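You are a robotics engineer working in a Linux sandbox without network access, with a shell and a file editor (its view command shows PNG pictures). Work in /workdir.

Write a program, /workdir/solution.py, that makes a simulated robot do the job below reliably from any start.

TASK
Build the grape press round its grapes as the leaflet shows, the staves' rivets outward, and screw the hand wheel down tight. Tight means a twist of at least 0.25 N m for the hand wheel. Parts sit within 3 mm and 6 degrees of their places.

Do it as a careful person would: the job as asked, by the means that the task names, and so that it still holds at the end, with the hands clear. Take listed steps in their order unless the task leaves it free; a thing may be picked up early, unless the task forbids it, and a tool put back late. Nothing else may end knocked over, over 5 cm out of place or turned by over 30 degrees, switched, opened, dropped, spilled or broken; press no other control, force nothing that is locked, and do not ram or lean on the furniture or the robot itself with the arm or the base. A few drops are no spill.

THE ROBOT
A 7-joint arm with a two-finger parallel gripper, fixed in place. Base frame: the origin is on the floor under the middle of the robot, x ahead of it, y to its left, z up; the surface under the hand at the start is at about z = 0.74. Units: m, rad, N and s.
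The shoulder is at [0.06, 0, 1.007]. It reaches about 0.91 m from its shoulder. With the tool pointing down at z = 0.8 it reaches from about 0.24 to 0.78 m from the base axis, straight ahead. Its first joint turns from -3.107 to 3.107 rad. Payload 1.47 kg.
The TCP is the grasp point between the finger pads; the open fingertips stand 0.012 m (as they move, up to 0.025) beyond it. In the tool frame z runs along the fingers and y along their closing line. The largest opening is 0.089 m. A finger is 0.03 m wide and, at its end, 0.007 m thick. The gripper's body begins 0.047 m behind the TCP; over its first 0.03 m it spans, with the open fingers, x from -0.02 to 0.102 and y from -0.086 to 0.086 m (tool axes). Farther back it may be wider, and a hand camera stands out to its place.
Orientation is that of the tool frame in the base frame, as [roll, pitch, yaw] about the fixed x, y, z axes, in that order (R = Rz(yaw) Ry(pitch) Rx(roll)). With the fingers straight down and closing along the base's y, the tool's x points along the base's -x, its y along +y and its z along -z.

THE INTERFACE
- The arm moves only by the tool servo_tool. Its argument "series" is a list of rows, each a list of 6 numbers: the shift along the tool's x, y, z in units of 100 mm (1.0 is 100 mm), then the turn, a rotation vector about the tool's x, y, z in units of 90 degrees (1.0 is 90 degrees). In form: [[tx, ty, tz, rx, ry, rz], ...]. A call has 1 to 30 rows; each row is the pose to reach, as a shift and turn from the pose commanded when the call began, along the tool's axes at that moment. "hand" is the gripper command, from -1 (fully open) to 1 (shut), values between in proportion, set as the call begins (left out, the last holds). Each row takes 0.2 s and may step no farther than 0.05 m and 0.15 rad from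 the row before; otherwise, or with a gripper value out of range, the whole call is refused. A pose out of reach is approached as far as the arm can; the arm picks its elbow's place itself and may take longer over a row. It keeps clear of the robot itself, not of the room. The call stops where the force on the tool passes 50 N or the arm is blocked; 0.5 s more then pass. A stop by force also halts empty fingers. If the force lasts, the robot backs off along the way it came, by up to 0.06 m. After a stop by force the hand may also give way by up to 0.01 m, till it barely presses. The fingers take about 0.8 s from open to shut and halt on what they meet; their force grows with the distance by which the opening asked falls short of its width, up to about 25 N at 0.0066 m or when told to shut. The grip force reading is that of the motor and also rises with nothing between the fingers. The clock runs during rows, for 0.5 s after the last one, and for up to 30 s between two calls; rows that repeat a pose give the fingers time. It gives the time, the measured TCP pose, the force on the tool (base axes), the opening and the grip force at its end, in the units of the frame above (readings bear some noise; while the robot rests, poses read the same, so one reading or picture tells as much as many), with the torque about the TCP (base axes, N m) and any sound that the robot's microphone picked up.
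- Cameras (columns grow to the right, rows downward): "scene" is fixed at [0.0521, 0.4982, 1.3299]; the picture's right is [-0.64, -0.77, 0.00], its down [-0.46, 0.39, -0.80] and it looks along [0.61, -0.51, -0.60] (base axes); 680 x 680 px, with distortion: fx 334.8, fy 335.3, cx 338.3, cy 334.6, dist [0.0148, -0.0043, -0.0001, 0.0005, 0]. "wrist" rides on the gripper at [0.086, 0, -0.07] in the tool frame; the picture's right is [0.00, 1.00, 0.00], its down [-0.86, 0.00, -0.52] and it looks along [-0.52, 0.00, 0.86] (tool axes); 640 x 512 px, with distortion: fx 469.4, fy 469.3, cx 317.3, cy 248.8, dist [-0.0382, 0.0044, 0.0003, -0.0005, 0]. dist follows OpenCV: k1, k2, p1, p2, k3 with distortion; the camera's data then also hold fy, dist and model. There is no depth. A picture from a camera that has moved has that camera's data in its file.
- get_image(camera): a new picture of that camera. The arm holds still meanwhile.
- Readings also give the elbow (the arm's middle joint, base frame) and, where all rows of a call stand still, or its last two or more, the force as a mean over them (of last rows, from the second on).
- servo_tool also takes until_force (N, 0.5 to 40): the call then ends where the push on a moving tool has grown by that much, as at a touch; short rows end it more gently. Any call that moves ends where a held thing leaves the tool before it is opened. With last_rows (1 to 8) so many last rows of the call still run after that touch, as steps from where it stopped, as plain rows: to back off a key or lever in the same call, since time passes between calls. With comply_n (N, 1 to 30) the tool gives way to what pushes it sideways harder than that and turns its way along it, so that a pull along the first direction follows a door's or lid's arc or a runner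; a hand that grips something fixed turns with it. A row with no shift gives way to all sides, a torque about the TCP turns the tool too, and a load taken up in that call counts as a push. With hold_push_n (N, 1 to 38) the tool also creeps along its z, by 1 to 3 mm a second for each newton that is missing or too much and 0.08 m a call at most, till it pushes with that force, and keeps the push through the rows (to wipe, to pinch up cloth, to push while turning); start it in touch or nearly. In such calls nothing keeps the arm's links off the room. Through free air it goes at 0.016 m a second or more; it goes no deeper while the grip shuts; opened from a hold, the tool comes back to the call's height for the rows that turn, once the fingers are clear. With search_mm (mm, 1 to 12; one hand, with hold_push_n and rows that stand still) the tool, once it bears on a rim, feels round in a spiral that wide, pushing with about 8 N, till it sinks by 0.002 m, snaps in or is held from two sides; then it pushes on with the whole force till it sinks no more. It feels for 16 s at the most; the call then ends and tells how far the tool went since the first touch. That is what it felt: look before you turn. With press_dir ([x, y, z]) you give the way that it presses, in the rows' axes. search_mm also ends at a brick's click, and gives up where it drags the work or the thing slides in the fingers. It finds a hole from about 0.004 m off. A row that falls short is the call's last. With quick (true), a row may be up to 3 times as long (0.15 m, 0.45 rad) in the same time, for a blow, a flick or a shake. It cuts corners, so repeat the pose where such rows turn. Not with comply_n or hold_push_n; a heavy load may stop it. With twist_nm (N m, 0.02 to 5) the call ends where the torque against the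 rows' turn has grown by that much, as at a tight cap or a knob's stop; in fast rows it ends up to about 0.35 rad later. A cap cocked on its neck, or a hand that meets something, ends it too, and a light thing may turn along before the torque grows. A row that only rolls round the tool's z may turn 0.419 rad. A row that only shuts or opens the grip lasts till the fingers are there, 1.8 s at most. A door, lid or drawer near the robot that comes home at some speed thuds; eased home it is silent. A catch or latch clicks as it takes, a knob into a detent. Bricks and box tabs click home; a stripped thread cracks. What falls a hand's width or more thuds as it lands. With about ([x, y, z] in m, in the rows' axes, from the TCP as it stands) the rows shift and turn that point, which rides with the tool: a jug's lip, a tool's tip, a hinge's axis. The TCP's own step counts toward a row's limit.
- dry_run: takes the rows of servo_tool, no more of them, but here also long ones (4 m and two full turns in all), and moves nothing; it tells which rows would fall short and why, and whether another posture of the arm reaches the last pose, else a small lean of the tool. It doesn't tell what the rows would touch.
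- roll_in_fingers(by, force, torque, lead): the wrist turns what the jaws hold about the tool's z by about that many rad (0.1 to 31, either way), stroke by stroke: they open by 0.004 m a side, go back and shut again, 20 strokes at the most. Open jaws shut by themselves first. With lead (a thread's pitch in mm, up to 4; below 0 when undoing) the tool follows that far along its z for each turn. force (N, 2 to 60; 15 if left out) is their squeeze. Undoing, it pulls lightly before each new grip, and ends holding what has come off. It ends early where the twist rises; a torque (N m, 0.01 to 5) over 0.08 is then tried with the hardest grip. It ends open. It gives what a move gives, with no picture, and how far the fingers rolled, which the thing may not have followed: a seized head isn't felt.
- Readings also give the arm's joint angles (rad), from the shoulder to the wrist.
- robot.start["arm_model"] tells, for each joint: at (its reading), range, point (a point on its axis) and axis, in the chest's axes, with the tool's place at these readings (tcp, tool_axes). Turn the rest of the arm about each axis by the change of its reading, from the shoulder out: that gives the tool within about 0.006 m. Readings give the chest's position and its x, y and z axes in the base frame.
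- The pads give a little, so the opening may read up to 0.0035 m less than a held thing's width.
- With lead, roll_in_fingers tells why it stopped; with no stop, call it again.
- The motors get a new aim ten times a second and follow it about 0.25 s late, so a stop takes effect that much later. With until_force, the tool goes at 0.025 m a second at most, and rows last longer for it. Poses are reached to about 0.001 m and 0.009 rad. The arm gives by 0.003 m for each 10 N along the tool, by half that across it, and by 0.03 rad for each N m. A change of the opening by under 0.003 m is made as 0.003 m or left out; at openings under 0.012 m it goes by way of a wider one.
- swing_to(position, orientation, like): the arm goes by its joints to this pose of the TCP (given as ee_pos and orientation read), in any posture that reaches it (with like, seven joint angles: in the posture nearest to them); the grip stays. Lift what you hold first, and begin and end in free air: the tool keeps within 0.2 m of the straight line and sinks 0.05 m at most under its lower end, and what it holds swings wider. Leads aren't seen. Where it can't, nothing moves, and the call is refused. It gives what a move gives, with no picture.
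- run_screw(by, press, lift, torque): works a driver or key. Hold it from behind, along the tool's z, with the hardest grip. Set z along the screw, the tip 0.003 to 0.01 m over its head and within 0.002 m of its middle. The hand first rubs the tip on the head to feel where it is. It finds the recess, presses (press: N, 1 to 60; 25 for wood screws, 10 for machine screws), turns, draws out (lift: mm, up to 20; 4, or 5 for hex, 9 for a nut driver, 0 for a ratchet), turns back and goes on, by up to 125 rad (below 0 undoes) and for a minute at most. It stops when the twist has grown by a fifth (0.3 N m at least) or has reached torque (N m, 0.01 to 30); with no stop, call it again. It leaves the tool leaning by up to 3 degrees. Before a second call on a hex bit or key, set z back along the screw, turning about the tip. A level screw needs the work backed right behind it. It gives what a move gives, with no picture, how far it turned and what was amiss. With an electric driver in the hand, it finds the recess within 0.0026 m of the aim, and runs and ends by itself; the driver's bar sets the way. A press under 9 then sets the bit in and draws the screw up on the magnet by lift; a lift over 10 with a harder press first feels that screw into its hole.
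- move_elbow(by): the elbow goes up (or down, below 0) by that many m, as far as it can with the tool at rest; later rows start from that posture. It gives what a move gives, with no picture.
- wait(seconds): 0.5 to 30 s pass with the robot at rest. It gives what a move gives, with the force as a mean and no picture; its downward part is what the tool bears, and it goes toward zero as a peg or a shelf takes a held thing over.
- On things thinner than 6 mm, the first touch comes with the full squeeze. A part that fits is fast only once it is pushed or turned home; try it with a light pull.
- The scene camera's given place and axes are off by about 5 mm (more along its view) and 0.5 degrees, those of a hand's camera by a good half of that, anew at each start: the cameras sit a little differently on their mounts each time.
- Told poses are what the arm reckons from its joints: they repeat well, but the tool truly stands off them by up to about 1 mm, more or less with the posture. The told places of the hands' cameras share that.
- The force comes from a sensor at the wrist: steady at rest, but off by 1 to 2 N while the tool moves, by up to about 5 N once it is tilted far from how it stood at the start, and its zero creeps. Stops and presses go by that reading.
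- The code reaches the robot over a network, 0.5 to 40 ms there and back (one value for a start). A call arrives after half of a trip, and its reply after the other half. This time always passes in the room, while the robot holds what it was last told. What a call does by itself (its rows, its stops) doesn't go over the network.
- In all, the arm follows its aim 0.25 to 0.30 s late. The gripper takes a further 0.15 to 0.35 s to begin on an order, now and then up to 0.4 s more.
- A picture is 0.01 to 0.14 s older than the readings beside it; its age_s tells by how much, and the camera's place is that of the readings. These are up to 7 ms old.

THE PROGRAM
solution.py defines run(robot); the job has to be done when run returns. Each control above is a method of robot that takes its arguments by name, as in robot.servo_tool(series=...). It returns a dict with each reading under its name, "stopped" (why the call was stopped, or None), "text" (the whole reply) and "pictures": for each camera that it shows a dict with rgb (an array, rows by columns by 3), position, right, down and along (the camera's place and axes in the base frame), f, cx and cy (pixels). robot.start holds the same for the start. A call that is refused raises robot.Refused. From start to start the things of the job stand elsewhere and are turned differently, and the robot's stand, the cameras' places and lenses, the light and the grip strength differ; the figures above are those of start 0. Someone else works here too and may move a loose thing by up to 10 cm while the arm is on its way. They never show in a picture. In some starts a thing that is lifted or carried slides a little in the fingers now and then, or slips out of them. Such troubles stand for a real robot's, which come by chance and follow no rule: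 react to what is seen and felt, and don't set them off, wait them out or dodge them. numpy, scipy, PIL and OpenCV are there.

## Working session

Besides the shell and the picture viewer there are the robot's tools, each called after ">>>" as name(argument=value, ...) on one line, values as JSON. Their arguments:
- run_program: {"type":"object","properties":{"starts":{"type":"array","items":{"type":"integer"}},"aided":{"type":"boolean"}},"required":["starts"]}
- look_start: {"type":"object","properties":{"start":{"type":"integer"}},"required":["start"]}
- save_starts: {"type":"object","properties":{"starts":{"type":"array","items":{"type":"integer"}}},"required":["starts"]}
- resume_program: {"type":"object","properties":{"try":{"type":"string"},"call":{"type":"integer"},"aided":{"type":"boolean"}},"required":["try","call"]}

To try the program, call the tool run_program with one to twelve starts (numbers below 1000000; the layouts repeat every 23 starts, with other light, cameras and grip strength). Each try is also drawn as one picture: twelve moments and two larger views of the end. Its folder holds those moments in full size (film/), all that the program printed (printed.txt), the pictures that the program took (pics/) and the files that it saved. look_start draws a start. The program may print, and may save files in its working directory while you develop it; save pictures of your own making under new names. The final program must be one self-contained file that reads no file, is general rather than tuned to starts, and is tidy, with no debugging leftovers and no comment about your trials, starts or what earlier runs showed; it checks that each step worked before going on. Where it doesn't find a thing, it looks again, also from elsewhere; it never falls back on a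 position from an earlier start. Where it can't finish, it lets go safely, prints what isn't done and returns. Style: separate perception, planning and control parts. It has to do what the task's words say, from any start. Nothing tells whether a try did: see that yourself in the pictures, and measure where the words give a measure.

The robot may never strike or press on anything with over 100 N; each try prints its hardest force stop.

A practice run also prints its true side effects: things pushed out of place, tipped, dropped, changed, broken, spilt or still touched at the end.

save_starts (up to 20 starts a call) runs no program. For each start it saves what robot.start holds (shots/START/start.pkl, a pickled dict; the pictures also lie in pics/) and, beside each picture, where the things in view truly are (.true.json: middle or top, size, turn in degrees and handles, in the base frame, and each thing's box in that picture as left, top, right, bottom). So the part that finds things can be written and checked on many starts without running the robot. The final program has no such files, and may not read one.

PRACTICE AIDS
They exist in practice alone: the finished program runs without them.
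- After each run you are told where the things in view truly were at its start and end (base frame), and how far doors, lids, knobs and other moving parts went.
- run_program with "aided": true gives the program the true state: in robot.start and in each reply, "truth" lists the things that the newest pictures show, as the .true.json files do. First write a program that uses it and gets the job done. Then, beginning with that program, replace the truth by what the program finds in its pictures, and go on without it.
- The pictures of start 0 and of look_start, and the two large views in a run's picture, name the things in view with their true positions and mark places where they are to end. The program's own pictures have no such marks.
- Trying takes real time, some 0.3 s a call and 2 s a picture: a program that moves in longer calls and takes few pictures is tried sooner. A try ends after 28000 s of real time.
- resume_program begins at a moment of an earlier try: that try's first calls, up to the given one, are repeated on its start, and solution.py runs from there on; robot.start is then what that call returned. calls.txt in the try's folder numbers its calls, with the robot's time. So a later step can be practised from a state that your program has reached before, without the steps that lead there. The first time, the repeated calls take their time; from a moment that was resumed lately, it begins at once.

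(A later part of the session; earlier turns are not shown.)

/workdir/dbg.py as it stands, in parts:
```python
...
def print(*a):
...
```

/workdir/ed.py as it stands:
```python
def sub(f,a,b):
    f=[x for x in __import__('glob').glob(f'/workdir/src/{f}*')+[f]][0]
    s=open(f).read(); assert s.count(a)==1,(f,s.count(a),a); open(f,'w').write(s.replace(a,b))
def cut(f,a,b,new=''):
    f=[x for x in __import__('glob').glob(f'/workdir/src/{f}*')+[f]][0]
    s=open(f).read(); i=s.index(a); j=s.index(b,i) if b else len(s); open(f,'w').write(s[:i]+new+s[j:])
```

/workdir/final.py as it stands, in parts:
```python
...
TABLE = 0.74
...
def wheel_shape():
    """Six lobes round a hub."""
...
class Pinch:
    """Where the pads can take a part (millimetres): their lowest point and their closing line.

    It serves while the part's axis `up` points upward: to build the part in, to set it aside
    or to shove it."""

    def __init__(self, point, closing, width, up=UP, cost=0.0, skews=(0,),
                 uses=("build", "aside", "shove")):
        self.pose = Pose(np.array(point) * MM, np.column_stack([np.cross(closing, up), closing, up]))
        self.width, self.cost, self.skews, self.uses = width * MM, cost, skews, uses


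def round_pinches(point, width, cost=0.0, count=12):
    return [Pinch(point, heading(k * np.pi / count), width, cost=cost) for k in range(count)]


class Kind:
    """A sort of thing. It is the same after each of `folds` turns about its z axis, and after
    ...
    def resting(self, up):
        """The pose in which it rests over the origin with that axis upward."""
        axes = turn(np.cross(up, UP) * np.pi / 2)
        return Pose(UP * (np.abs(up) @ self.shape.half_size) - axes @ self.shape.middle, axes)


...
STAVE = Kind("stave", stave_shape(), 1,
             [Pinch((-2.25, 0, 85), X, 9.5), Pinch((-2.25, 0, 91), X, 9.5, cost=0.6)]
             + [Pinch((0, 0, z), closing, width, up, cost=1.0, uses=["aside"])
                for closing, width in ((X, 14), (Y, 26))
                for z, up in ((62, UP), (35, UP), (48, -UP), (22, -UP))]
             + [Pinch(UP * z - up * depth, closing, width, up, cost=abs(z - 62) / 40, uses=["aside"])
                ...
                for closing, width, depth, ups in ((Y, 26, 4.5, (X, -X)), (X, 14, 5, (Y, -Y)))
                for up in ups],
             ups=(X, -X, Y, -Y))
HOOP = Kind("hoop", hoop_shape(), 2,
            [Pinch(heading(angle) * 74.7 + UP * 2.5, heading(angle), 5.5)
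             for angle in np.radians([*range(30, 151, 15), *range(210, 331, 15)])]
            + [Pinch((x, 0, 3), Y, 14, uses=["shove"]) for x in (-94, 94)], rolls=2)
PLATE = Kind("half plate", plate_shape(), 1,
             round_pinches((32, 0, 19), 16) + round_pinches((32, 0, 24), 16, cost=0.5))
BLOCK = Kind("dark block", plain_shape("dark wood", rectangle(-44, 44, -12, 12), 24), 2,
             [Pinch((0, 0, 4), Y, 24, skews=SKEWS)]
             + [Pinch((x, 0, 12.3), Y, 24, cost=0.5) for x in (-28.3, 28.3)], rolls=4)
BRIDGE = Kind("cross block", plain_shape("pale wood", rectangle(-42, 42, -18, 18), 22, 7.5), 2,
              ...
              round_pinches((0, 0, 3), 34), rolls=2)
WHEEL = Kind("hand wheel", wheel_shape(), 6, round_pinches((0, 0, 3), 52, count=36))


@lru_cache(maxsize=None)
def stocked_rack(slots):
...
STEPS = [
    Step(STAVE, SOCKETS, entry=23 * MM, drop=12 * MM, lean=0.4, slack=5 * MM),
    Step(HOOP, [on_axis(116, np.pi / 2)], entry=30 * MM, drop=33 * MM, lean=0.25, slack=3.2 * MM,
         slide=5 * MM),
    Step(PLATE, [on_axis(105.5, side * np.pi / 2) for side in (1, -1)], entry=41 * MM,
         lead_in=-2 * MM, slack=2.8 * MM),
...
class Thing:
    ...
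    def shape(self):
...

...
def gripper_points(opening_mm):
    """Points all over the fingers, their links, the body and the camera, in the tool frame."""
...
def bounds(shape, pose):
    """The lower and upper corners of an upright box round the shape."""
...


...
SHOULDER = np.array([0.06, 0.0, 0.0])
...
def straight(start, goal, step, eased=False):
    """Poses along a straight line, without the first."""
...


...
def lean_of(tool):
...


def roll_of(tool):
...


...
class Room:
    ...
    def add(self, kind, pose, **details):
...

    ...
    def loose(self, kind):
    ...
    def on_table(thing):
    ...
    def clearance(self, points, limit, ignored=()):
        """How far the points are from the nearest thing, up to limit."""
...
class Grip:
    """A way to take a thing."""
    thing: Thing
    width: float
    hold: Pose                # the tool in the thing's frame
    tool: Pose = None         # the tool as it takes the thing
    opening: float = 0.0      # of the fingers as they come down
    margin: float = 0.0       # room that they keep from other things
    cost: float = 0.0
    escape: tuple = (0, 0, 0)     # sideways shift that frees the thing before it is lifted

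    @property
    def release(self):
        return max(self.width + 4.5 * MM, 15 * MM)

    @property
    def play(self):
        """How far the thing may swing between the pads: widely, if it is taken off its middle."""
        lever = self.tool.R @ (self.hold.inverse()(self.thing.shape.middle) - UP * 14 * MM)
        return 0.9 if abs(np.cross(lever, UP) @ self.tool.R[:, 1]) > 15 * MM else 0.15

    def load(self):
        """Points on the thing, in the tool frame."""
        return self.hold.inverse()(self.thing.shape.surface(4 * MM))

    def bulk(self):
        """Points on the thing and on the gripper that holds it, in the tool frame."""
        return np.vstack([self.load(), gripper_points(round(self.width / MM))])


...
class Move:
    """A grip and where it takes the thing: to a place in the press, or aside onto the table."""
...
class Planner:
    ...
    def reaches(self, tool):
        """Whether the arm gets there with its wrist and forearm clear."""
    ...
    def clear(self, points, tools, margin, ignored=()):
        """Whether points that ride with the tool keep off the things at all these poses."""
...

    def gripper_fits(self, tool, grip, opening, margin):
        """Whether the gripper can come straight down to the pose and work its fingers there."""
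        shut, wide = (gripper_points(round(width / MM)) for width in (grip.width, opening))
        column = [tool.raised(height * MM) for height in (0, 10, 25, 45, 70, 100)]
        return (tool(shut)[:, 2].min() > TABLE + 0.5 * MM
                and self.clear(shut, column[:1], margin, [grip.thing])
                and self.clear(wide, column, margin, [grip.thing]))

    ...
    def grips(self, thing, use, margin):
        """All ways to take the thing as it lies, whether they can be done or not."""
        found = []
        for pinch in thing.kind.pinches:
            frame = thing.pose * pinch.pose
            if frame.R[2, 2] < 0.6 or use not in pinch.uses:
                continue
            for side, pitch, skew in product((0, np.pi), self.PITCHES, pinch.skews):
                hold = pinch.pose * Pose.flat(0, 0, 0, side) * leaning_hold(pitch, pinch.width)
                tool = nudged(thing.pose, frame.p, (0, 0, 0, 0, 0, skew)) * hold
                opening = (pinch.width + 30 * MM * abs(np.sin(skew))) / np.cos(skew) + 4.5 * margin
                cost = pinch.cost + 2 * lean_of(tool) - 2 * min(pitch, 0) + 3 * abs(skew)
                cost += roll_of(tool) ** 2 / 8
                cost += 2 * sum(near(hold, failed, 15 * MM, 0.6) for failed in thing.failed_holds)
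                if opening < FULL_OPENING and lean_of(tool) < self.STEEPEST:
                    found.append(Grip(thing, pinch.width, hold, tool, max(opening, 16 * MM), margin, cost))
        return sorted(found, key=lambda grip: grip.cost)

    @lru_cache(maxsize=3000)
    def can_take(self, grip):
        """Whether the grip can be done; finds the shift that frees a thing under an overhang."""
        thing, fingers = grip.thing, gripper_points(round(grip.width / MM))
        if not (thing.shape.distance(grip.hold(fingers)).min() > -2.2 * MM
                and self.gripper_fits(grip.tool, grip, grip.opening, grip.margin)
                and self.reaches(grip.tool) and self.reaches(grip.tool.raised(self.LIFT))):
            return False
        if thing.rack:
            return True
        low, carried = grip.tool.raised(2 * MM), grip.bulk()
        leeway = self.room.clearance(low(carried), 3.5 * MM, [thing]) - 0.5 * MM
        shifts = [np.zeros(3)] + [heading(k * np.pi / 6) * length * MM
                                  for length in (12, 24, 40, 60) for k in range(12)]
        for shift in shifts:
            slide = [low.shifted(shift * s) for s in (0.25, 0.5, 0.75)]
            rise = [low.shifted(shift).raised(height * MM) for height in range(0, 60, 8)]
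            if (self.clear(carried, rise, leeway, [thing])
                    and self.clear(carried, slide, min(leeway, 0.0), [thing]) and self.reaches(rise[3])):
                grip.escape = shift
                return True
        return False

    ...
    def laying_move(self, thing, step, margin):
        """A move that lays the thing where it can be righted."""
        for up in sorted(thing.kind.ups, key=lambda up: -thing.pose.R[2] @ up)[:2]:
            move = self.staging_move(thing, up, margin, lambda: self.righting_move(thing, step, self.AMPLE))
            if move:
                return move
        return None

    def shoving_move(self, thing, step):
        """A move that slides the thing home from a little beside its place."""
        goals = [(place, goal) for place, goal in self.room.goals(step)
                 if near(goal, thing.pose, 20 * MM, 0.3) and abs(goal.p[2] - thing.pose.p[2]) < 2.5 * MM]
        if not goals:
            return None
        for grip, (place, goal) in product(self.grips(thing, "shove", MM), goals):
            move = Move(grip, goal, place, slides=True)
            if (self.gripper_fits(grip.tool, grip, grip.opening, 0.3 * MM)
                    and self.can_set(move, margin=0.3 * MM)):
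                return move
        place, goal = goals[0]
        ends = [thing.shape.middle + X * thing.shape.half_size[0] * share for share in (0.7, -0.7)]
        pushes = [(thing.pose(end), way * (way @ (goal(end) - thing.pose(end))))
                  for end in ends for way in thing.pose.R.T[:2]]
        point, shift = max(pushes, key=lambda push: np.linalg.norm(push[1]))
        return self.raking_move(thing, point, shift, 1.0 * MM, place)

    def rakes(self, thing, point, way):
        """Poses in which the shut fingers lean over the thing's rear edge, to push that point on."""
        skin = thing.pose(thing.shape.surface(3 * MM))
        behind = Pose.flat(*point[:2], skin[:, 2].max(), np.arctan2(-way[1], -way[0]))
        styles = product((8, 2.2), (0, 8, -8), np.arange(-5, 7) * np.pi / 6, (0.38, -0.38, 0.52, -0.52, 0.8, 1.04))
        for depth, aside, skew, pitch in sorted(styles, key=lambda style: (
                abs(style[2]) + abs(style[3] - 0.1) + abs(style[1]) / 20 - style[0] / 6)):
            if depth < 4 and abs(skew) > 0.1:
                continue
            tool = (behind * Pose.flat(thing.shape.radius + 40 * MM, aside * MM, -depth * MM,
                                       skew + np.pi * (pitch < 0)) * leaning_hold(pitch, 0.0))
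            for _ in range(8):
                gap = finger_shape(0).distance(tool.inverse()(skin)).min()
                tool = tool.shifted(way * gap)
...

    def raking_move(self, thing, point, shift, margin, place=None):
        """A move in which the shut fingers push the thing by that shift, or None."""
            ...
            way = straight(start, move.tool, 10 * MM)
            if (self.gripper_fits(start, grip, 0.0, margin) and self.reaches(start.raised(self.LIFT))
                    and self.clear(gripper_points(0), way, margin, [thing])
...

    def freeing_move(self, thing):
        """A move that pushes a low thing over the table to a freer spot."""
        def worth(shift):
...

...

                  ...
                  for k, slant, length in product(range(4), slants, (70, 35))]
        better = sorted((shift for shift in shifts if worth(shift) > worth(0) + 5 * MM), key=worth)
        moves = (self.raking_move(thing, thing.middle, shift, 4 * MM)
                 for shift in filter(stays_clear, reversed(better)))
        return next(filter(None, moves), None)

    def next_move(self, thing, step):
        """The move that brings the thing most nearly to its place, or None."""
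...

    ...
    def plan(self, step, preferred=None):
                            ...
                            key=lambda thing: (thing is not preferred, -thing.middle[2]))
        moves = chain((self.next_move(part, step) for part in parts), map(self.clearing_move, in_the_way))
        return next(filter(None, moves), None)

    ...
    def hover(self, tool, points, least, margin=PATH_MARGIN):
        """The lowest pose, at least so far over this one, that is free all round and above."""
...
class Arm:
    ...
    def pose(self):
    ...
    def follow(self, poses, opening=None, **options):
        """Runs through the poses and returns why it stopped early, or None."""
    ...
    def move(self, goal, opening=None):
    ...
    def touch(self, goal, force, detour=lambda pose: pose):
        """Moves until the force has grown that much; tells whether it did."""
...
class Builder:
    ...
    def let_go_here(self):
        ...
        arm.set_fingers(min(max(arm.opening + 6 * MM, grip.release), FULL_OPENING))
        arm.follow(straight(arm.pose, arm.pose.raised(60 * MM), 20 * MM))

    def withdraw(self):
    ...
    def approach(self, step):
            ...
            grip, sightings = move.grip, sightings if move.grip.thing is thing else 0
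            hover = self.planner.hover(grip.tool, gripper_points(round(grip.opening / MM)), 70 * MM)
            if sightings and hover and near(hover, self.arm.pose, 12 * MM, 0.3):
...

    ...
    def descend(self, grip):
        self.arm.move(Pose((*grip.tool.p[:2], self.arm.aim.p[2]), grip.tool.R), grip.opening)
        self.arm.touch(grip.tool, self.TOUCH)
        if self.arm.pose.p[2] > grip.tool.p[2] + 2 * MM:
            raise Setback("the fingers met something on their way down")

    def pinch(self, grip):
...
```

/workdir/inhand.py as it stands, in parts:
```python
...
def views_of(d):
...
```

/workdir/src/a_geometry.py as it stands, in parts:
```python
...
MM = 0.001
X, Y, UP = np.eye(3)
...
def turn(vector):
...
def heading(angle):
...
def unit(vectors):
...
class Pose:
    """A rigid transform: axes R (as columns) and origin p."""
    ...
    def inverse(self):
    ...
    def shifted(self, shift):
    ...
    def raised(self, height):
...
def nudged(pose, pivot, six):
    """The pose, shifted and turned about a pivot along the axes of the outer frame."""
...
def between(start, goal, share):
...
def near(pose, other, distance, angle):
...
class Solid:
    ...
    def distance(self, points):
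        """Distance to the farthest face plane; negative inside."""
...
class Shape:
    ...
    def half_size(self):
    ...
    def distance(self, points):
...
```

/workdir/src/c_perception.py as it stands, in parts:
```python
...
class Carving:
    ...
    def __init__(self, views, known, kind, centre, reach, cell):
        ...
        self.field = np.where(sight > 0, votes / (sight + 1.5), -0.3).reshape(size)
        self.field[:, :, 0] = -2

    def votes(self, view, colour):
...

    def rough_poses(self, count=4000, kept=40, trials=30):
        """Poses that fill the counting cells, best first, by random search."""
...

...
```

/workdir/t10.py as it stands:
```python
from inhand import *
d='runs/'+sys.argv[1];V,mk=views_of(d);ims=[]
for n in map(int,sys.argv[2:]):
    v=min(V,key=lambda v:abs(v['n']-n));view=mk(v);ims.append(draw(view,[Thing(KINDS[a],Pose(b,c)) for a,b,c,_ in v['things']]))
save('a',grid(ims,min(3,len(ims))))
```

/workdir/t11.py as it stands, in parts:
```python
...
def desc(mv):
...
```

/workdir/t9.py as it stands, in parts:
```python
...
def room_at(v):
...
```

View /workdir/v/a.png

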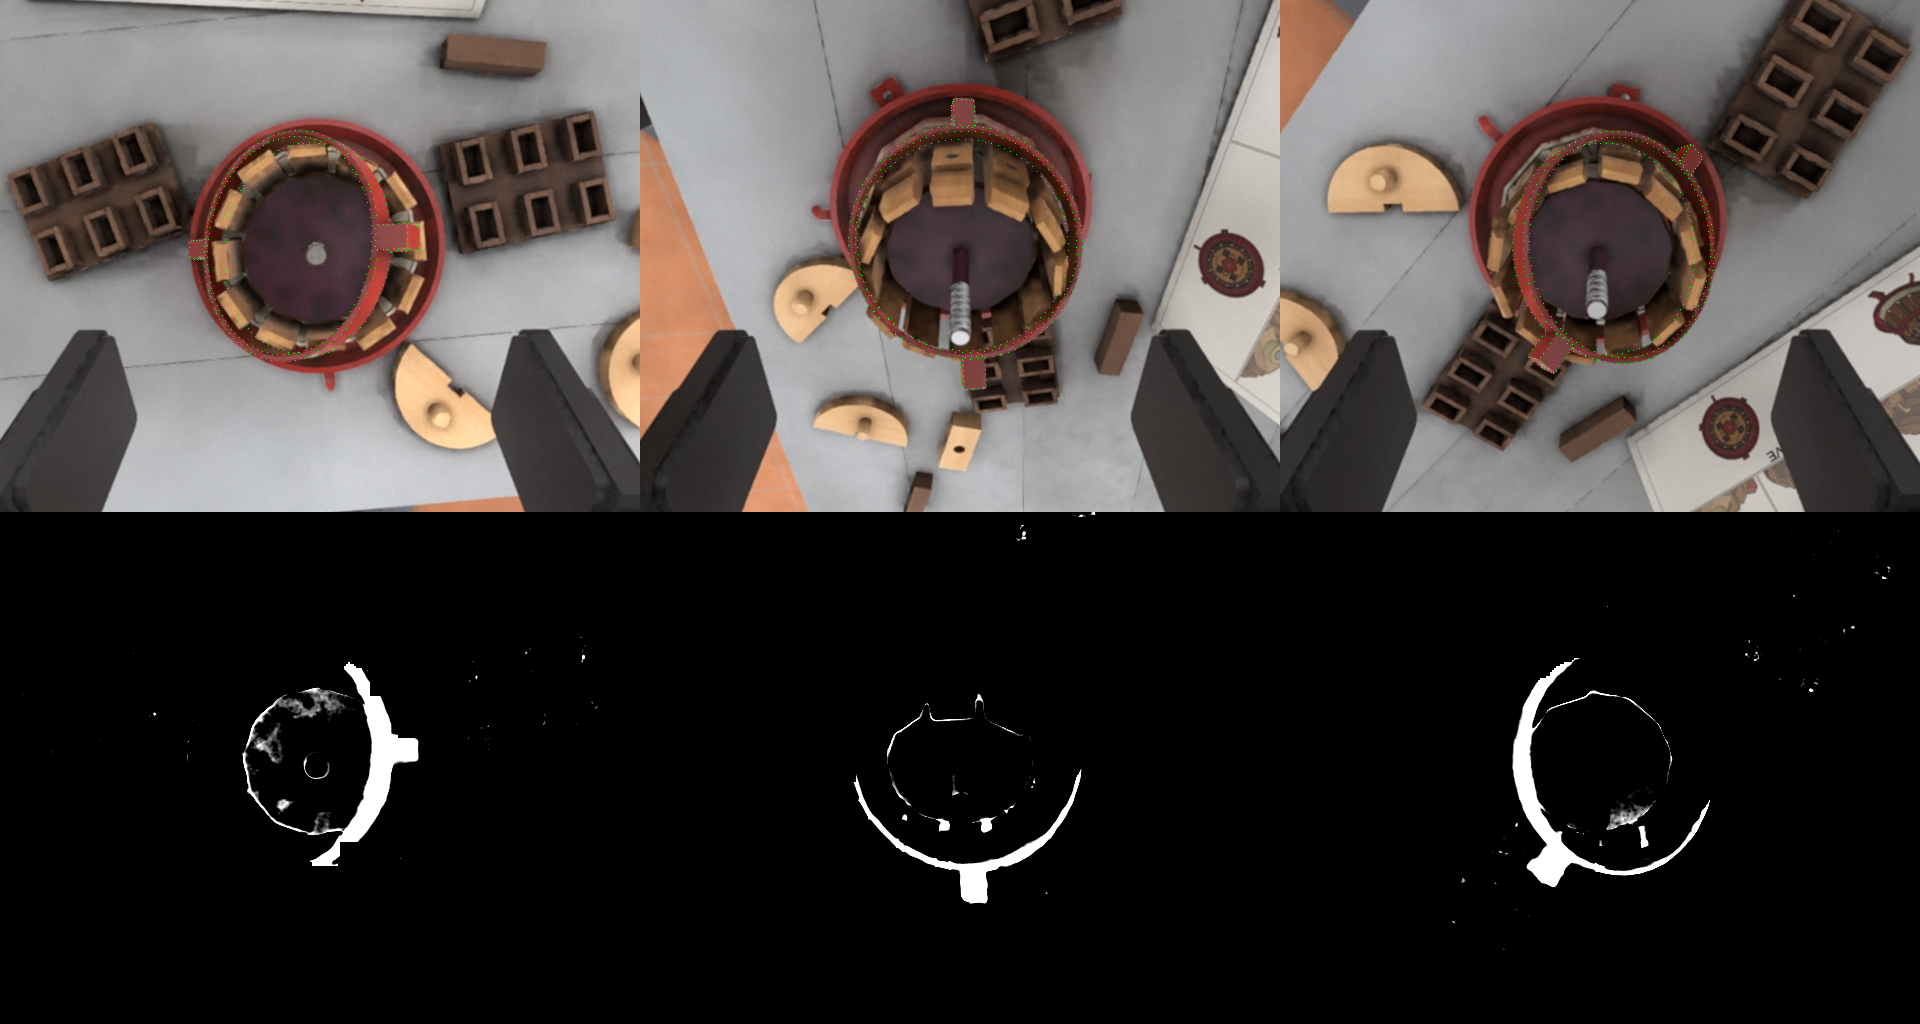

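```bash
cd /workdir && python3 - <<'E'
from ed import *
sub('c_','''        self.field[:, :, 0] = -2
''','''        if kind is HOOP:                      # its wall is hardly thicker than a cell
            self.field = ndimage.grey_dilation(self.field, size=3)
        self.field[:, :, 0] = -2
''')
sub('c_','count=4000, kept=40','count=20000, kept=40')
E
sed -i '/^true=p/,$d' t14.py; cat >> t14.py <<'E'
th=room.add(kind,p);pl=Planner(kin,room);step=next(s for s in STEPS if s.kind is kind)
for k in range(3):
    t=time.time();mv=pl.next_move(th,step);print(desc(mv),mv and mv.grip.escape,f'{time.time()-t:.0f}s',flush=True)
    if mv is None or mv.place is not None: break
    th.pose=mv.goal
E
OMP_NUM_THREADS=1 timeout 550 python3 t14.py 023_start85 240 257 hoop | tail -4
```

```text
1.0999815464019775
[('(606.1,-21.3,136.1,91.3)', 0.62), ('(607.4,-21.5,132.9,-89.3)', 0.62), ('(603.5,-30.2,122.9,-87.9)', 0.61), ('(609.1,-18.0,132.1,-120.5)', 0.65)] [0.38 0.34 0.34 0.23 0.2  0.19 0.14 0.13 0.13 0.13 0.13 0.12] 1.5357649326324463
('(603.2,-33.3,118.0,89.3)', 0.6654981512403804, array([ 0.6046, -0.0285,  0.8643]), 0.6994551420211792) 5.340831756591797
direct (603.2,-33.3,118.0,89.3)->(598.7,-49.5,116.0,90.1) lean 0.67 tool (555.3,-53.4,178.2,-42.9) drop 30 [0. 0. 0.] 0s
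```

```bash
cd /workdir && python3 - <<'E'
from ed import *
# --- parts
sub('b_','''    It serves while the part's axis `up` points upward: to build the part in, to set it aside
    or to shove it."""''','''    The fingers come from the side of the part's axis `up`: to build the part in, to set it
    aside or to shove it."""''')
sub('b_','''def round_pinches(point, width, cost=0.0, count=12):
    return [Pinch(point, heading(k * np.pi / count), width, cost=cost) for k in range(count)]
''','''def round_pinches(point, width, count=12, **details):
    return [Pinch(point, heading(k * np.pi / count), width, **details) for k in range(count)]
''')
sub('b_','''        return Pose(UP * (np.abs(up) @ self.shape.half_size) - axes @ self.shape.middle, axes)
''','''        height = ((self.shape.middle - self.shape.corners) @ up).max()
        return Pose(UP * height - axes @ self.shape.middle, axes)
''')
sub('b_','''                for up in ups],
             ups=(X, -X, Y, -Y))''','''                for up in ups]
             + [Pinch(UP * 95 - up * depth, Y, 23, up, cost=1.5, uses=["aside"])
                for up, depth in ((X, 5.5), (-X, 4.5))],
             ups=(X, -X, Y, -Y))''')
sub('b_','''             round_pinches((32, 0, 19), 16) + round_pinches((32, 0, 24), 16, cost=0.5))''',
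'''             round_pinches((32, 0, 19), 16) + round_pinches((32, 0, 24), 16, cost=0.5)
             + [Pinch(heading(angle) * 42 + UP * 8, UP, 16, heading(angle), cost=1.0, uses=["aside"])
                for angle in (0, 0.6, -0.6, 1.1, -1.1)],
             ups=(X,))''')
sub('b_','''WHEEL = Kind("hand wheel", wheel_shape(), 6, round_pinches((0, 0, 3), 52, count=36))''',
'''WHEEL = Kind("hand wheel", wheel_shape(), 6,
             round_pinches((0, 0, 3), 52, count=36)
             + round_pinches((0, 0, 21), 54, count=3, up=-UP, uses=["aside"]),
             ups=tuple(heading((k + 0.5) * np.pi / 3) for k in range(6)))''')
# --- planner
sub('e_','''    escape: tuple = (0, 0, 0)     # sideways shift that frees the thing before it is lifted
''','''    slant: tuple = (0, 0, 0)      # level shift from which the fingers come in over their last stretch
    escape: tuple = (0, 0, 0)     # level shift that frees the thing before it is lifted

    STRETCH = 25 * MM

    def way_in(self, pose):
        """A pose straight over the grip, moved onto the line along which the fingers come in."""
        return pose.shifted(np.multiply(self.slant, min((pose.p[2] - self.tool.p[2]) / self.STRETCH, 1)))

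    @property
    def entry(self):
        return self.tool.shifted(self.slant)
''')
sub('e_','''    def gripper_fits(self, tool, grip, opening, margin):
        """Whether the gripper can come straight down to the pose and work its fingers there."""
        shut, wide = (gripper_points(round(width / MM)) for width in (grip.width, opening))
        column = [tool.raised(height * MM) for height in (0, 10, 25, 45, 70, 100)]
''','''    def gripper_fits(self, tool, grip, opening, margin, detour=lambda pose: pose):
        """Whether the gripper can come down to the pose and work its fingers there."""
        shut, wide = (gripper_points(round(width / MM)) for width in (grip.width, opening))
        column = [detour(tool.raised(height * MM)) for height in (0, 7, 15, 25, 45, 70, 100)]
''')
sub('e_','''            if frame.R[2, 2] < 0.6 or use not in pinch.uses:
''','''            if frame.R[2, 2] < -0.1 or abs(frame.R[2, 1]) > 0.87 or use not in pinch.uses:
''')
sub('e_','''cost = pinch.cost + 2 * lean_of(tool) - 2 * min(pitch, 0) + 3 * abs(skew)
                cost += roll_of(tool) ** 2 / 8
''','''cost = pinch.cost + 2 * lean_of(tool) - 2 * min(tool.R[2, 0], 0) + 3 * abs(skew)
                cost += roll_of(tool) ** 2 / 8 + 1 - frame.R[2, 2]
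''')
cut('e_','''    @lru_cache(maxsize=3000)
    def can_take''','''        if thing.rack:
            return True''','''    def can_enter(self, grip):
        """Whether the open fingers get round the thing; finds the slant at which they do."""
        thing, tool, wide = grip.thing, grip.tool, gripper_points(round(grip.opening / MM))
        steepest = UP - tool.R[:, 1] * tool.R[2, 1]
        for way in (steepest, -tool.R[:, 2]):
            grip.slant = way / way[2] * (1, 1, 0) * grip.STRETCH
            passing = [grip.way_in(tool.raised(height * MM))(wide) for height in (10, 25, 50)]
            if (self.gripper_fits(tool, grip, grip.opening, grip.margin, grip.way_in)
                    and thing.shape.distance(thing.pose.inverse()(np.vstack(passing))).min() > 0):
                return self.reaches(grip.entry.raised(self.LIFT))
        return False

    @lru_cache(maxsize=3000)
    def can_take(self, grip):
        """Whether the grip can be done; finds the shift that frees a thing under an overhang."""
        thing, fingers = grip.thing, gripper_points(round(grip.width / MM))
        if not (thing.shape.distance(grip.hold(fingers)).min() > -2.2 * MM
                and self.can_enter(grip) and self.reaches(grip.tool)):
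            return False
''')
sub('e_','''        for up in sorted(thing.kind.ups, key=lambda up: -thing.pose.R[2] @ up)[:2]:''','''        for up in sorted(thing.kind.ups, key=lambda up: -thing.pose.R[2] @ up)[:3]:''')
sub('e_','''        better = sorted((shift for shift in shifts if worth(shift) > worth(0) + 5 * MM), key=worth)
        moves = (self.raking_move(thing, thing.middle, shift, 4 * MM)
                 for shift in filter(stays_clear, reversed(better)))
''','''        better = sorted((shift for shift in shifts if worth(shift) > worth(0) - 10 * MM), key=worth)
        moves = (self.raking_move(thing, thing.middle, shift, 4 * MM)
                 for shift in filter(stays_clear, reversed(better)))
''')
sub('h_','''self.planner.hover(grip.tool, gripper_points''','''self.planner.hover(grip.entry, gripper_points''')
sub('h_','''        self.arm.move(Pose((*grip.tool.p[:2], self.arm.aim.p[2]), grip.tool.R), grip.opening)
        self.arm.touch(grip.tool, self.TOUCH)
''','''        top = Pose((*grip.tool.p[:2], self.arm.aim.p[2]), grip.tool.R)
        self.arm.move(grip.way_in(top), grip.opening)
        self.arm.follow(map(grip.way_in, straight(top, grip.tool, 4.5 * MM)), until_force=self.TOUCH)
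''')
sub('h_','''        arm.follow(straight(arm.pose, arm.pose.raised(60 * MM), 20 * MM))
''','''        way_out = straight(arm.pose, arm.pose.raised(60 * MM), 12 * MM)
        if not lifted and near(arm.pose, grip.tool, 6 * MM, 0.1):
            way_out = map(grip.way_in, way_out)
        arm.follow(way_out)
''')
E
cat > t15.py <<'E'
from t11 import *
def chain_(room,th):
    pl=Planner(kin,room);step=next(s for s in STEPS if s.kind is th.kind)
    for k in range(4):
        t=time.time();mv=pl.next_move(th,step);print('  ',desc(mv),mv and (np.round(mv.grip.slant,3)[:2],np.round(mv.grip.escape,3)[:2],round(lean_of(mv.tool),2)),f'{time.time()-t:.0f}s',flush=True)
        if mv is None or mv.place is not None: break
        th.pose=mv.goal
if __name__=='__main__':
  V,mk=views_of('runs/023_start82');v=[x for x in V if x['n']>510][0];room=room_at(v)
  a=np.radians(124);z=heading(a)*-1;R=np.column_stack([UP,np.cross(z,UP),z]);th=(room.loose(STAVE) or [room.add(STAVE,Pose((.606,.161,TABLE+.007),R))])[0]
  print('under tray');chain_(room,th)
  V,mk=views_of('runs/023_start85');v=[x for x in V if x['n']>250][0]
  def rest(kind,R,x,y):
    p=Pose((x,y,0),R);return p.raised(TABLE-p(kind.shape.corners)[:,2].min())
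  for kind,rv in ((PLATE,(0,-np.pi+0.72,0)),(PLATE,(0,np.pi,0)),(PLATE,(0,np.pi-.78,0)),(WHEEL,(0,np.pi,0)),(WHEEL,(np.pi/2,0,0))):
    for yaw in (0,2,4):
      room=room_at(v);th=room.loose(kind)[0];th.pose=rest(kind,turn(UP*yaw)@turn(rv),0.46,0.1)
      print(kind.name,rv,yaw);chain_(room,th)
E
OMP_NUM_THREADS=1 timeout 560 python3 t15.py
```

```text
under tray
   NONE None 3s
half plate (0, -2.4215926535897934, 0) 0
   aside (460.0,100.0,12.0,180.0)->(492.0,138.3,-1.2,-60.0) lean 0.85 tool (404.4,100.0,50.1,90.0) drop 0 (array([-0.029, -0.   ]), array([0., 0.]), 0.0) 1s
   direct (492.0,138.3,-1.2,-60.0)->(598.7,-49.5,105.5,-89.9) lean 1.19 tool (468.1,179.7,34.7,-60.0) drop 0 (array([0., 0.]), array([0., 0.]), 0.38) 0s
half plate (0, -2.4215926535897934, 0) 2
   aside (460.0,100.0,12.0,-65.4)->(482.7,172.8,-1.2,90.0) lean 1.12 tool (442.0,39.5,43.0,-15.4) drop 0 (array([-0.027, -0.044]), array([0., 0.]), 0.84) 1s
   aside (482.7,172.8,-1.2,90.0)->(509.0,139.1,0.0,150.0) lean 1.16 tool (472.4,126.7,36.7,-56.6) drop 0 (array([-0.043, -0.   ]), array([0., 0.]), 0.92) 1s
   direct (509.0,139.1,0.0,150.0)->(598.7,-49.5,105.5,90.1) lean 0.12 tool (480.0,155.1,45.6,-0.0) drop 0 (array([0., 0.]), array([0., 0.]), 0.12) 0s
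half plate (0, -2.4215926535897934, 0) 4
   aside (460.0,100.0,12.0,49.2)->(492.0,138.3,-1.2,-60.0) lean 0.85 tool (496.4,142.1,50.1,-40.8) drop 0 (array([0.019, 0.022]), array([0., 0.]), 0.0) 1s
   direct (492.0,138.3,-1.2,-60.0)->(598.7,-49.5,105.5,-89.9) lean 1.19 tool (468.1,179.7,34.7,-60.0) drop 0 (array([0., 0.]), array([0., 0.]), 0.38) 0s
half plate (0, 3.141592653589793, 0) 0
   rake (460.0,100.0,37.0,180.0)->(530.0,100.0,37.0,180.0) lean 0.38 tool (386.9,100.0,57.1,-0.0) drop 0 (array([0, 0]), array([0, 0]), 0.38) 0s
   rake (530.0,100.0,37.0,180.0)->(530.0,170.0,37.0,180.0) lean 0.38 tool (491.7,35.9,57.1,-90.0) drop 0 (array([0, 0]), array([0, 0]), 0.38) 0s
   rake (530.0,170.0,37.0,180.0)->(530.0,240.0,37.0,180.0) lean 0.38 tool (499.7,102.4,57.1,-90.0) drop 0 (array([0, 0]), array([0, 0]), 0.38) 0s
   rake (530.0,240.0,37.0,180.0)->(530.0,205.0,37.0,180.0) lean 0.38 tool (499.7,307.6,57.1,90.0) drop 0 (array([0, 0]), array([0, 0]), 0.38) 0s
half plate (0, 3.141592653589793, 0) 2
   rake (460.0,100.0,37.0,-65.4)->(523.7,129.1,37.0,-65.4) lean 0.38 tool (411.2,44.3,57.1,24.6) drop 0 (array([0, 0]), array([0, 0]), 0.38) 0s
   rake (523.7,129.1,37.0,-65.4)->(555.5,143.7,37.0,-65.4) lean 0.38 tool (474.8,73.4,57.1,24.6) drop 0 (array([0, 0]), array([0, 0]), 0.38) 1s
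   rake (555.5,143.7,37.0,-65.4)->(526.3,207.3,37.0,-65.4) lean 0.52 tool (582.3,75.2,57.5,-5.4) drop 0 (array([0, 0]), array([0, 0]), 0.52) 0s
   rake (526.3,207.3,37.0,-65.4)->(494.5,192.8,37.0,-65.4) lean 0.38 tool (600.0,216.5,57.1,24.6) drop 0 (array([0, 0]), array([0, 0]), 0.38) 0s
half plate (0, 3.141592653589793, 0) 4
   rake (460.0,100.0,37.0,49.2)->(505.8,153.0,37.0,49.2) lean 0.38 tool (457.9,85.4,57.1,-130.8) drop 0 (array([0, 0]), array([0, 0]), 0.38) 0s
   rake (505.8,153.0,37.0,49.2)->(479.3,175.9,37.0,49.2) lean 0.38 tool (576.8,131.8,57.1,-40.8) drop 0 (array([0, 0]), array([0, 0]), 0.38) 0s
   rake (479.3,175.9,37.0,49.2)->(456.4,149.4,37.0,49.2) lean 0.38 tool (527.1,231.2,57.1,49.2) drop 0 (array([0, 0]), array([0, 0]), 0.38) 0s
   rake (456.4,149.4,37.0,49.2)->(479.3,175.9,37.0,49.2) lean 0.38 tool (448.5,143.1,57.1,-100.8) drop 0 (array([0, 0]), array([0, 0]), 0.38) 0s
half plate (0, 2.361592653589793, 0) 0
   NONE None 0s
half plate (0, 2.361592653589793, 0) 2
   NONE None 0s
half plate (0, 2.361592653589793, 0) 4
   NONE None 0s
hand wheel (0, 3.141592653589793, 0) 0
   aside (460.0,100.0,24.0,180.0)->(496.1,176.5,24.8,150.0) lean 0.38 tool (462.5,101.4,29.0,30.0) drop 0 (array([-0.,  0.]), array([0., 0.]), 1.19) 2s
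   aside (496.1,176.5,24.8,150.0)->(518.6,141.8,0.0,60.0) lean 0.65 tool (510.3,201.2,34.6,60.0) drop 0 (array([-0.,  0.]), array([0., 0.]), 0.92) 1s
   direct (518.6,141.8,0.0,60.0)->(598.7,-49.5,182.5,60.1) lean 0.00 tool (518.6,141.8,25.3,5.0) drop 0 (array([0., 0.]), array([0., 0.]), 0.0) 0s
hand wheel (0, 3.141592653589793, 0) 2
   aside (460.0,100.0,24.0,-65.4)->(524.6,152.2,24.8,150.0) lean 1.14 tool (461.1,111.9,25.8,-95.4) drop 0 (array([ 0., -0.]), array([0., 0.]), 0.43) 1s
   aside (524.6,152.2,24.8,150.0)->(518.6,141.8,0.0,-30.0) lean 0.67 tool (508.9,128.5,34.4,-112.5) drop 0 (array([-0.004,  0.002]), array([0., 0.]), 0.92) 1s
   direct (518.6,141.8,0.0,-30.0)->(598.7,-49.5,182.5,-59.9) lean 0.00 tool (518.6,141.8,25.3,20.0) drop 0 (array([0., 0.]), array([0., 0.]), 0.0) 0s
hand wheel (0, 3.141592653589793, 0) 4
   aside (460.0,100.0,24.0,49.2)->(524.6,152.2,24.8,150.0) lean 1.04 tool (449.7,96.4,27.1,19.2) drop 0 (array([-0.,  0.]), array([0., 0.]), 0.53) 1s
   aside (524.6,152.2,24.8,150.0)->(518.6,141.8,0.0,-30.0) lean 0.67 tool (508.9,128.5,34.4,-112.5) drop 0 (array([-0.004,  0.002]), array([0., 0.]), 0.92) 1s
   direct (518.6,141.8,0.0,-30.0)->(598.7,-49.5,182.5,-59.9) lean 0.00 tool (518.6,141.8,25.3,20.0) drop 0 (array([0., 0.]), array([0., 0.]), 0.0) 0s
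hand wheel (1.5707963267948966, 0, 0) 0
   aside (460.0,100.0,24.8,0.0)->(518.6,141.8,0.0,60.0) lean 0.43 tool (460.0,74.1,37.1,-90.0) drop 0 (array([-0., -0.]), array([0., 0.]), 1.14) 1s
   direct (518.6,141.8,0.0,60.0)->(598.7,-49.5,182.5,60.1) lean 0.00 tool (518.6,141.8,25.3,5.0) drop 0 (array([0., 0.]), array([0., 0.]), 0.0) 0s
hand wheel (1.5707963267948966, 0, 0) 2
   aside (460.0,100.0,24.8,114.6)->(518.6,141.8,0.0,120.0) lean 0.65 tool (485.9,111.8,34.6,24.6) drop 0 (array([ 0., -0.]), array([0., 0.]), 0.92) 1s
   direct (518.6,141.8,0.0,120.0)->(598.7,-49.5,182.5,120.1) lean 0.00 tool (518.6,141.8,25.3,5.0) drop 0 (array([0., 0.]), array([0., 0.]), 0.0) 0s
hand wheel (1.5707963267948966, 0, 0) 4
   aside (460.0,100.0,24.8,-130.8)->(518.6,141.8,0.0,-90.0) lean 1.19 tool (438.0,119.3,27.8,-28.5) drop 0 (array([0.001, 0.002]), array([0., 0.]), 0.38) 0s
   direct (518.6,141.8,0.0,-90.0)->(598.7,-49.5,182.5,-119.9) lean 0.00 tool (518.6,141.8,25.3,20.0) drop 0 (array([0., 0.]), array([0., 0.]), 0.0) 0s
```

```bash
cd /workdir && python3 - <<'E'
from ed import *
sub('b_','''                for angle in (0, 0.6, -0.6, 1.1, -1.1)],
             ups=(X,))''','''                for angle in (0, 0.6, -0.6, 1.1, -1.1)]
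             + [Pinch((18, y, 8), UP, 16, -X, cost=1.0, uses=["aside"]) for y in (-30, 30)],
             ups=(X, -X))''')
E
cat > t16.py <<'E'
from t15 import *
V,mk=views_of('runs/023_start82');v=[x for x in V if x['n']>510][0];room=room_at(v)
a=np.radians(124);z=heading(a)*-1;R=np.column_stack([UP,np.cross(z,UP),z]);th=(room.loose(STAVE) or [room.add(STAVE,Pose((.606,.161,TABLE+.007),R))])[0]
pl=Planner(kin,room);out=[]
for g in pl.grips(th,'aside',1.5*MM):
    P=g.tool(gripper_points(round(g.opening/MM)))
    out.append((round(1e3*room.clearance(P,0.01,[th]),1),round((P[:,2].min()-TABLE)*1e3,1),(g.hold.p*1e3).round().tolist(),round(lean_of(g.tool),2),pl.reaches(g.tool)))
for o in sorted(out)[::-1][:8]: print(o)
V,mk=views_of('runs/023_start85');v=[x for x in V if x['n']>250][0]
def rest(kind,R,x,y):
    p=Pose((x,y,0),R);return p.raised(TABLE-p(kind.shape.corners)[:,2].min())
for yaw in (0,2,4):
      room=room_at(v);th=room.loose(PLATE)[0];th.pose=rest(PLATE,turn(UP*yaw)@turn((0,np.pi-.78,0)),0.46,0.1);chain_(room,th)
E
OMP_NUM_THREADS=1 timeout 560 python3 t16.py; OMP_NUM_THREADS=1 python3 t10.py 023_start82 495 498 501 504 507 510
```

```text
(np.float64(-7.2), np.float64(-12.1), [4.0, 0.0, -7.0], 1.19, np.False_)
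(np.float64(-7.3), np.float64(-66.4), [4.0, 0.0, -7.0], 1.19, np.False_)
(np.float64(-7.4), np.float64(-53.1), [5.0, 0.0, -7.0], 1.05, True)
(np.float64(-8.6), np.float64(-20.5), [10.0, 0.0, -6.0], 0.77, True)
(np.float64(-9.0), np.float64(-37.5), [7.0, 0.0, -7.0], 0.91, True)
(np.float64(-11.4), np.float64(-9.8), [12.0, 0.0, -5.0], 0.65, True)
(np.float64(-12.2), np.float64(2.7), [20.0, -0.0, -1.0], 1.14, True)
(np.float64(-12.6), np.float64(2.7), [21.0, -0.0, 1.0], 1.04, True)
   aside (460.0,100.0,54.4,180.0)->(482.7,172.8,59.5,-90.0) lean 0.79 tool (470.6,130.0,53.7,90.0) drop 0 (array([ 0.025, -0.   ]), array([0., 0.]), 0.0) 1s
   aside (482.7,172.8,59.5,-90.0)->(456.4,169.5,0.0,-30.0) lean 0.97 tool (474.3,126.7,35.9,-61.7) drop 0 (array([-0.025,  0.   ]), array([0., 0.]), 0.92) 0s
   direct (456.4,169.5,0.0,-30.0)->(598.7,-49.5,105.5,-89.9) lean 0.00 tool (484.1,153.5,44.0,-15.0) drop 0 (array([0., 0.]), array([0., 0.]), 0.0) 0s
   aside (460.0,100.0,54.4,-65.4)->(492.0,138.3,59.5,120.0) lean 0.79 tool (482.9,122.1,53.7,24.6) drop 0 (array([-0.011,  0.023]), array([0., 0.]), 0.0) 1s
   direct (492.0,138.3,59.5,120.0)->(598.7,-49.5,105.5,90.1) lean 1.19 tool (465.6,184.0,31.4,-60.0) drop 0 (array([-0., -0.]), array([0., 0.]), 0.38) 0s
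   aside (460.0,100.0,54.4,49.2)->(482.7,172.8,59.5,-90.0) lean 0.79 tool (430.4,111.6,53.7,-40.8) drop 0 (array([-0.017, -0.019]), array([0., 0.]), 0.0) 1s
   aside (482.7,172.8,59.5,-90.0)->(456.4,169.5,0.0,-30.0) lean 0.97 tool (474.3,126.7,35.9,-61.7) drop 0 (array([-0.025,  0.   ]), array([0., 0.]), 0.92) 0s
   direct (456.4,169.5,0.0,-30.0)->(598.7,-49.5,105.5,-89.9) lean 0.00 tool (484.1,153.5,44.0,-15.0) drop 0 (array([0., 0.]), array([0., 0.]), 0.0) 0s
```

View /workdir/v/a.png

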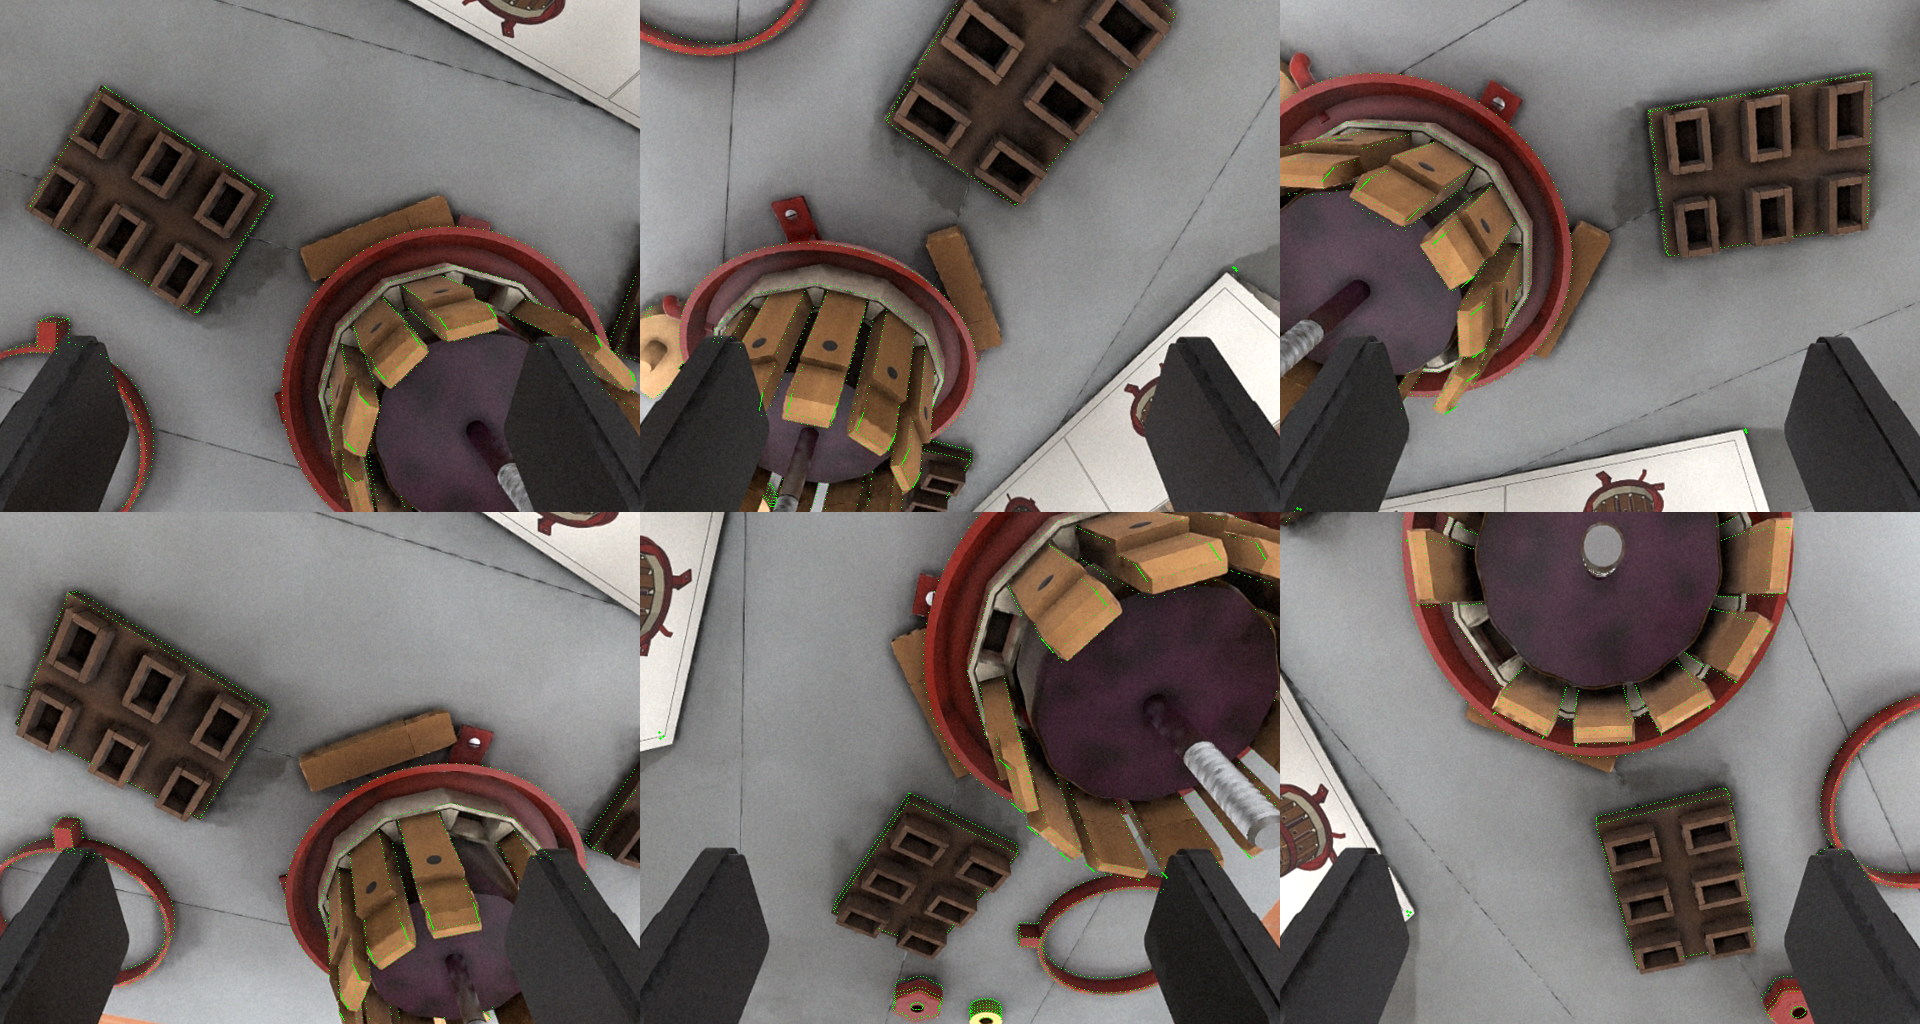

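```bash
cd /workdir && python3 - <<'E'
from ed import *
cut('e_','''    def freeing_move(self, thing):''','''    def next_move(self''','''    def freeing_move(self, thing, gain=5 * MM):
        """A move that pushes a low thing over the table, or one end of it round, to gain it room."""
        def worth(pose):
            return max(self.room.clearance(spot + np.outer([0, 0.035, 0.1], UP), 0.12, [thing])
                       - abs(np.linalg.norm((spot - SHOULDER)[:2]) - 0.5) for spot in pose(ends))

        def stays_clear(goal):
            way = [between(thing.pose, goal, share) for share in (0.3, 0.65, 1)]
            return (self.room.table.distance(goal(shape.middle))[0] < -40 * MM
                    and self.clear(shape.core, way, -2 * MM, [thing]))

        shape = thing.shape
        if bounds(shape, thing.pose)[1][2] > TABLE + 40 * MM or not self.room.on_table(thing):
            return None
        ends = shape.middle + np.outer([0.8, -0.8], shape.half_size * (shape.half_size == shape.half_size.max()))
        square = thing.pose.R[:, np.argmin(np.abs(thing.pose.R[2]))]
        slants = (0,) if thing.kind.folds <= 2 else (0, np.pi / 6, -np.pi / 6)
        pushes = [(shape.middle, thing.pose.shifted(turn(UP * (k * np.pi / 2 + slant)) @ square * length * MM))
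                  for k, slant, length in product(range(4), slants, (70, 35))]
        if thing.kind in (STAVE, BLOCK):
            pushes += [(end, nudged(thing.pose, thing.middle, np.r_[0, 0, 0, UP * angle]))
                       for end, angle in product(ends, (0.45, -0.45, 0.3, -0.3))]
        moves = (self.raking_move(thing, point, goal, 3 * MM)
                 for point, goal in sorted(pushes, key=lambda push: -worth(push[1]))
                 if worth(goal) > worth(thing.pose) + gain and stays_clear(goal))
        return next(filter(None, moves), None)

''')
cut('e_','''    def raking_move(self''','''            if (self.gripper_fits(start''','''    def raking_move(self, thing, point, goal, margin, place=None):
        """A move in which the shut fingers push a point of the thing to where the goal has it."""
        shift = (goal(point) - thing.pose(point)) * (1, 1, 0)
        for contact in self.rakes(thing, thing.pose(point), unit(shift)):
            start = contact.shifted(-unit(shift) * (margin + 1.5 * MM))
            grip = Grip(thing, 0.0, goal.inverse() * contact.shifted(shift), start)
            move = Move(grip, goal, place, slides=True)
            way = straight(start, move.tool, 10 * MM)
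''')
sub('e_','''        pushes = [(thing.pose(end), way * (way @ (goal(end) - thing.pose(end))))
                  for end in ends for way in thing.pose.R.T[:2]]
        point, shift = max(pushes, key=lambda push: np.linalg.norm(push[1]))
        return self.raking_move(thing, point, shift, 1.0 * MM, place)
''','''        pushes = [(end, way * (way @ (goal(end) - thing.pose(end))))
                  for end in ends for way in thing.pose.R.T[:2]]
        end, shift = max(pushes, key=lambda push: np.linalg.norm(push[1]))
        return self.raking_move(thing, end, thing.pose.shifted(shift), 1.0 * MM, place)
''')
sub('e_','''        moves = chain((self.next_move(part, step) for part in parts), map(self.clearing_move, in_the_way))
''','''        moves = chain((self.next_move(part, step) for part in parts), map(self.clearing_move, in_the_way),
                      (self.freeing_move(part, gain=-15 * MM) for part in parts))
''')
sub('e_','''(0, 8, -8), np.arange''','''(0, 8, -8, 16, -16), np.arange''')
E
sed -i '/^pl=Planner/,$d' t16.py; echo 'chain_(room,th)' >> t16.py; OMP_NUM_THREADS=1 timeout 560 python3 t16.py
```

```text
   NONE None 2s
```

```bash
cd /workdir && cat >> t16.py <<'E'
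pl=Planner(kin,room);shape=th.shape
ends = shape.middle + np.outer([0.8, -0.8], shape.half_size * (shape.half_size == shape.half_size.max()))
def worth(pose): return max(room.clearance(spot + np.outer([0, 0.035, 0.1], UP), 0.12, [th])- abs(np.linalg.norm((spot - SHOULDER)[:2]) - 0.5) for spot in pose(ends))
for end,angle in product(ends,(.45,-.45,.3,-.3)):
    goal=nudged(th.pose, th.middle, np.r_[0, 0, 0, UP * angle]);shift=(goal(end)-th.pose(end))*(1,1,0)
    best=[]
    for c in pl.rakes(th,th.pose(end),unit(shift)):
        start=c.shifted(-unit(shift)*.0045);way=straight(start,c.shifted(shift),.01)
        best.append((min(round(1e3*room.clearance(w(gripper_points(0)),0.01,[th])) for w in [start]+way),round(lean_of(c),2),all(map(pl.reaches,[start]+way)),pl.reaches(start.raised(.04))))
    print(end,angle,shift.round(3),round(worth(goal)-worth(th.pose),3),round(room.clearance(goal(shape.core),.01,[th]),4),sorted(best)[-3:])
E
OMP_NUM_THREADS=1 timeout 560 python3 t16.py
```

```text
   NONE None 3s
[0.    0.    0.099] 0.45 [0.013 0.014 0.   ] -0.001 0.0072 [(-14, 0.38, True, True), (-14, 0.38, True, True), (-14, 0.8, True, True)]
[0.    0.    0.099] -0.45 [-0.018 -0.007  0.   ] -0.003 0.0018 [(-8, 1.04, False, False), (-8, 1.04, False, False), (-8, 1.04, False, False)]
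[0.    0.    0.099] 0.3 [0.01  0.009 0.   ] -0.001 0.0072 [(-14, 0.8, True, True), (-13, 0.52, True, True), (-13, 0.52, True, True)]
[0.    0.    0.099] -0.3 [-0.012 -0.006  0.   ] -0.002 0.0034 [(-4, 1.04, False, False), (-3, 1.04, False, False), (-2, 1.04, False, False)]
[0.    0.    0.011] 0.45 [-0.013 -0.014  0.   ] -0.001 0.0072 [(1, 1.04, False, False), (2, 1.04, False, False), (3, 0.8, True, True)]
[0.    0.    0.011] -0.45 [0.018 0.007 0.   ] -0.003 0.0018 [(-5, 0.52, True, True), (-5, 0.52, True, True), (-5, 0.8, True, True)]
[0.    0.    0.011] 0.3 [-0.01  -0.009  0.   ] -0.001 0.0072 [(6, 0.8, True, True), (7, 0.8, False, False), (7, 1.04, False, False)]
[0.    0.    0.011] -0.3 [0.012 0.006 0.   ] -0.002 0.0034 [(-8, 0.52, True, True), (-8, 0.8, True, True), (-8, 1.04, True, True)]
```

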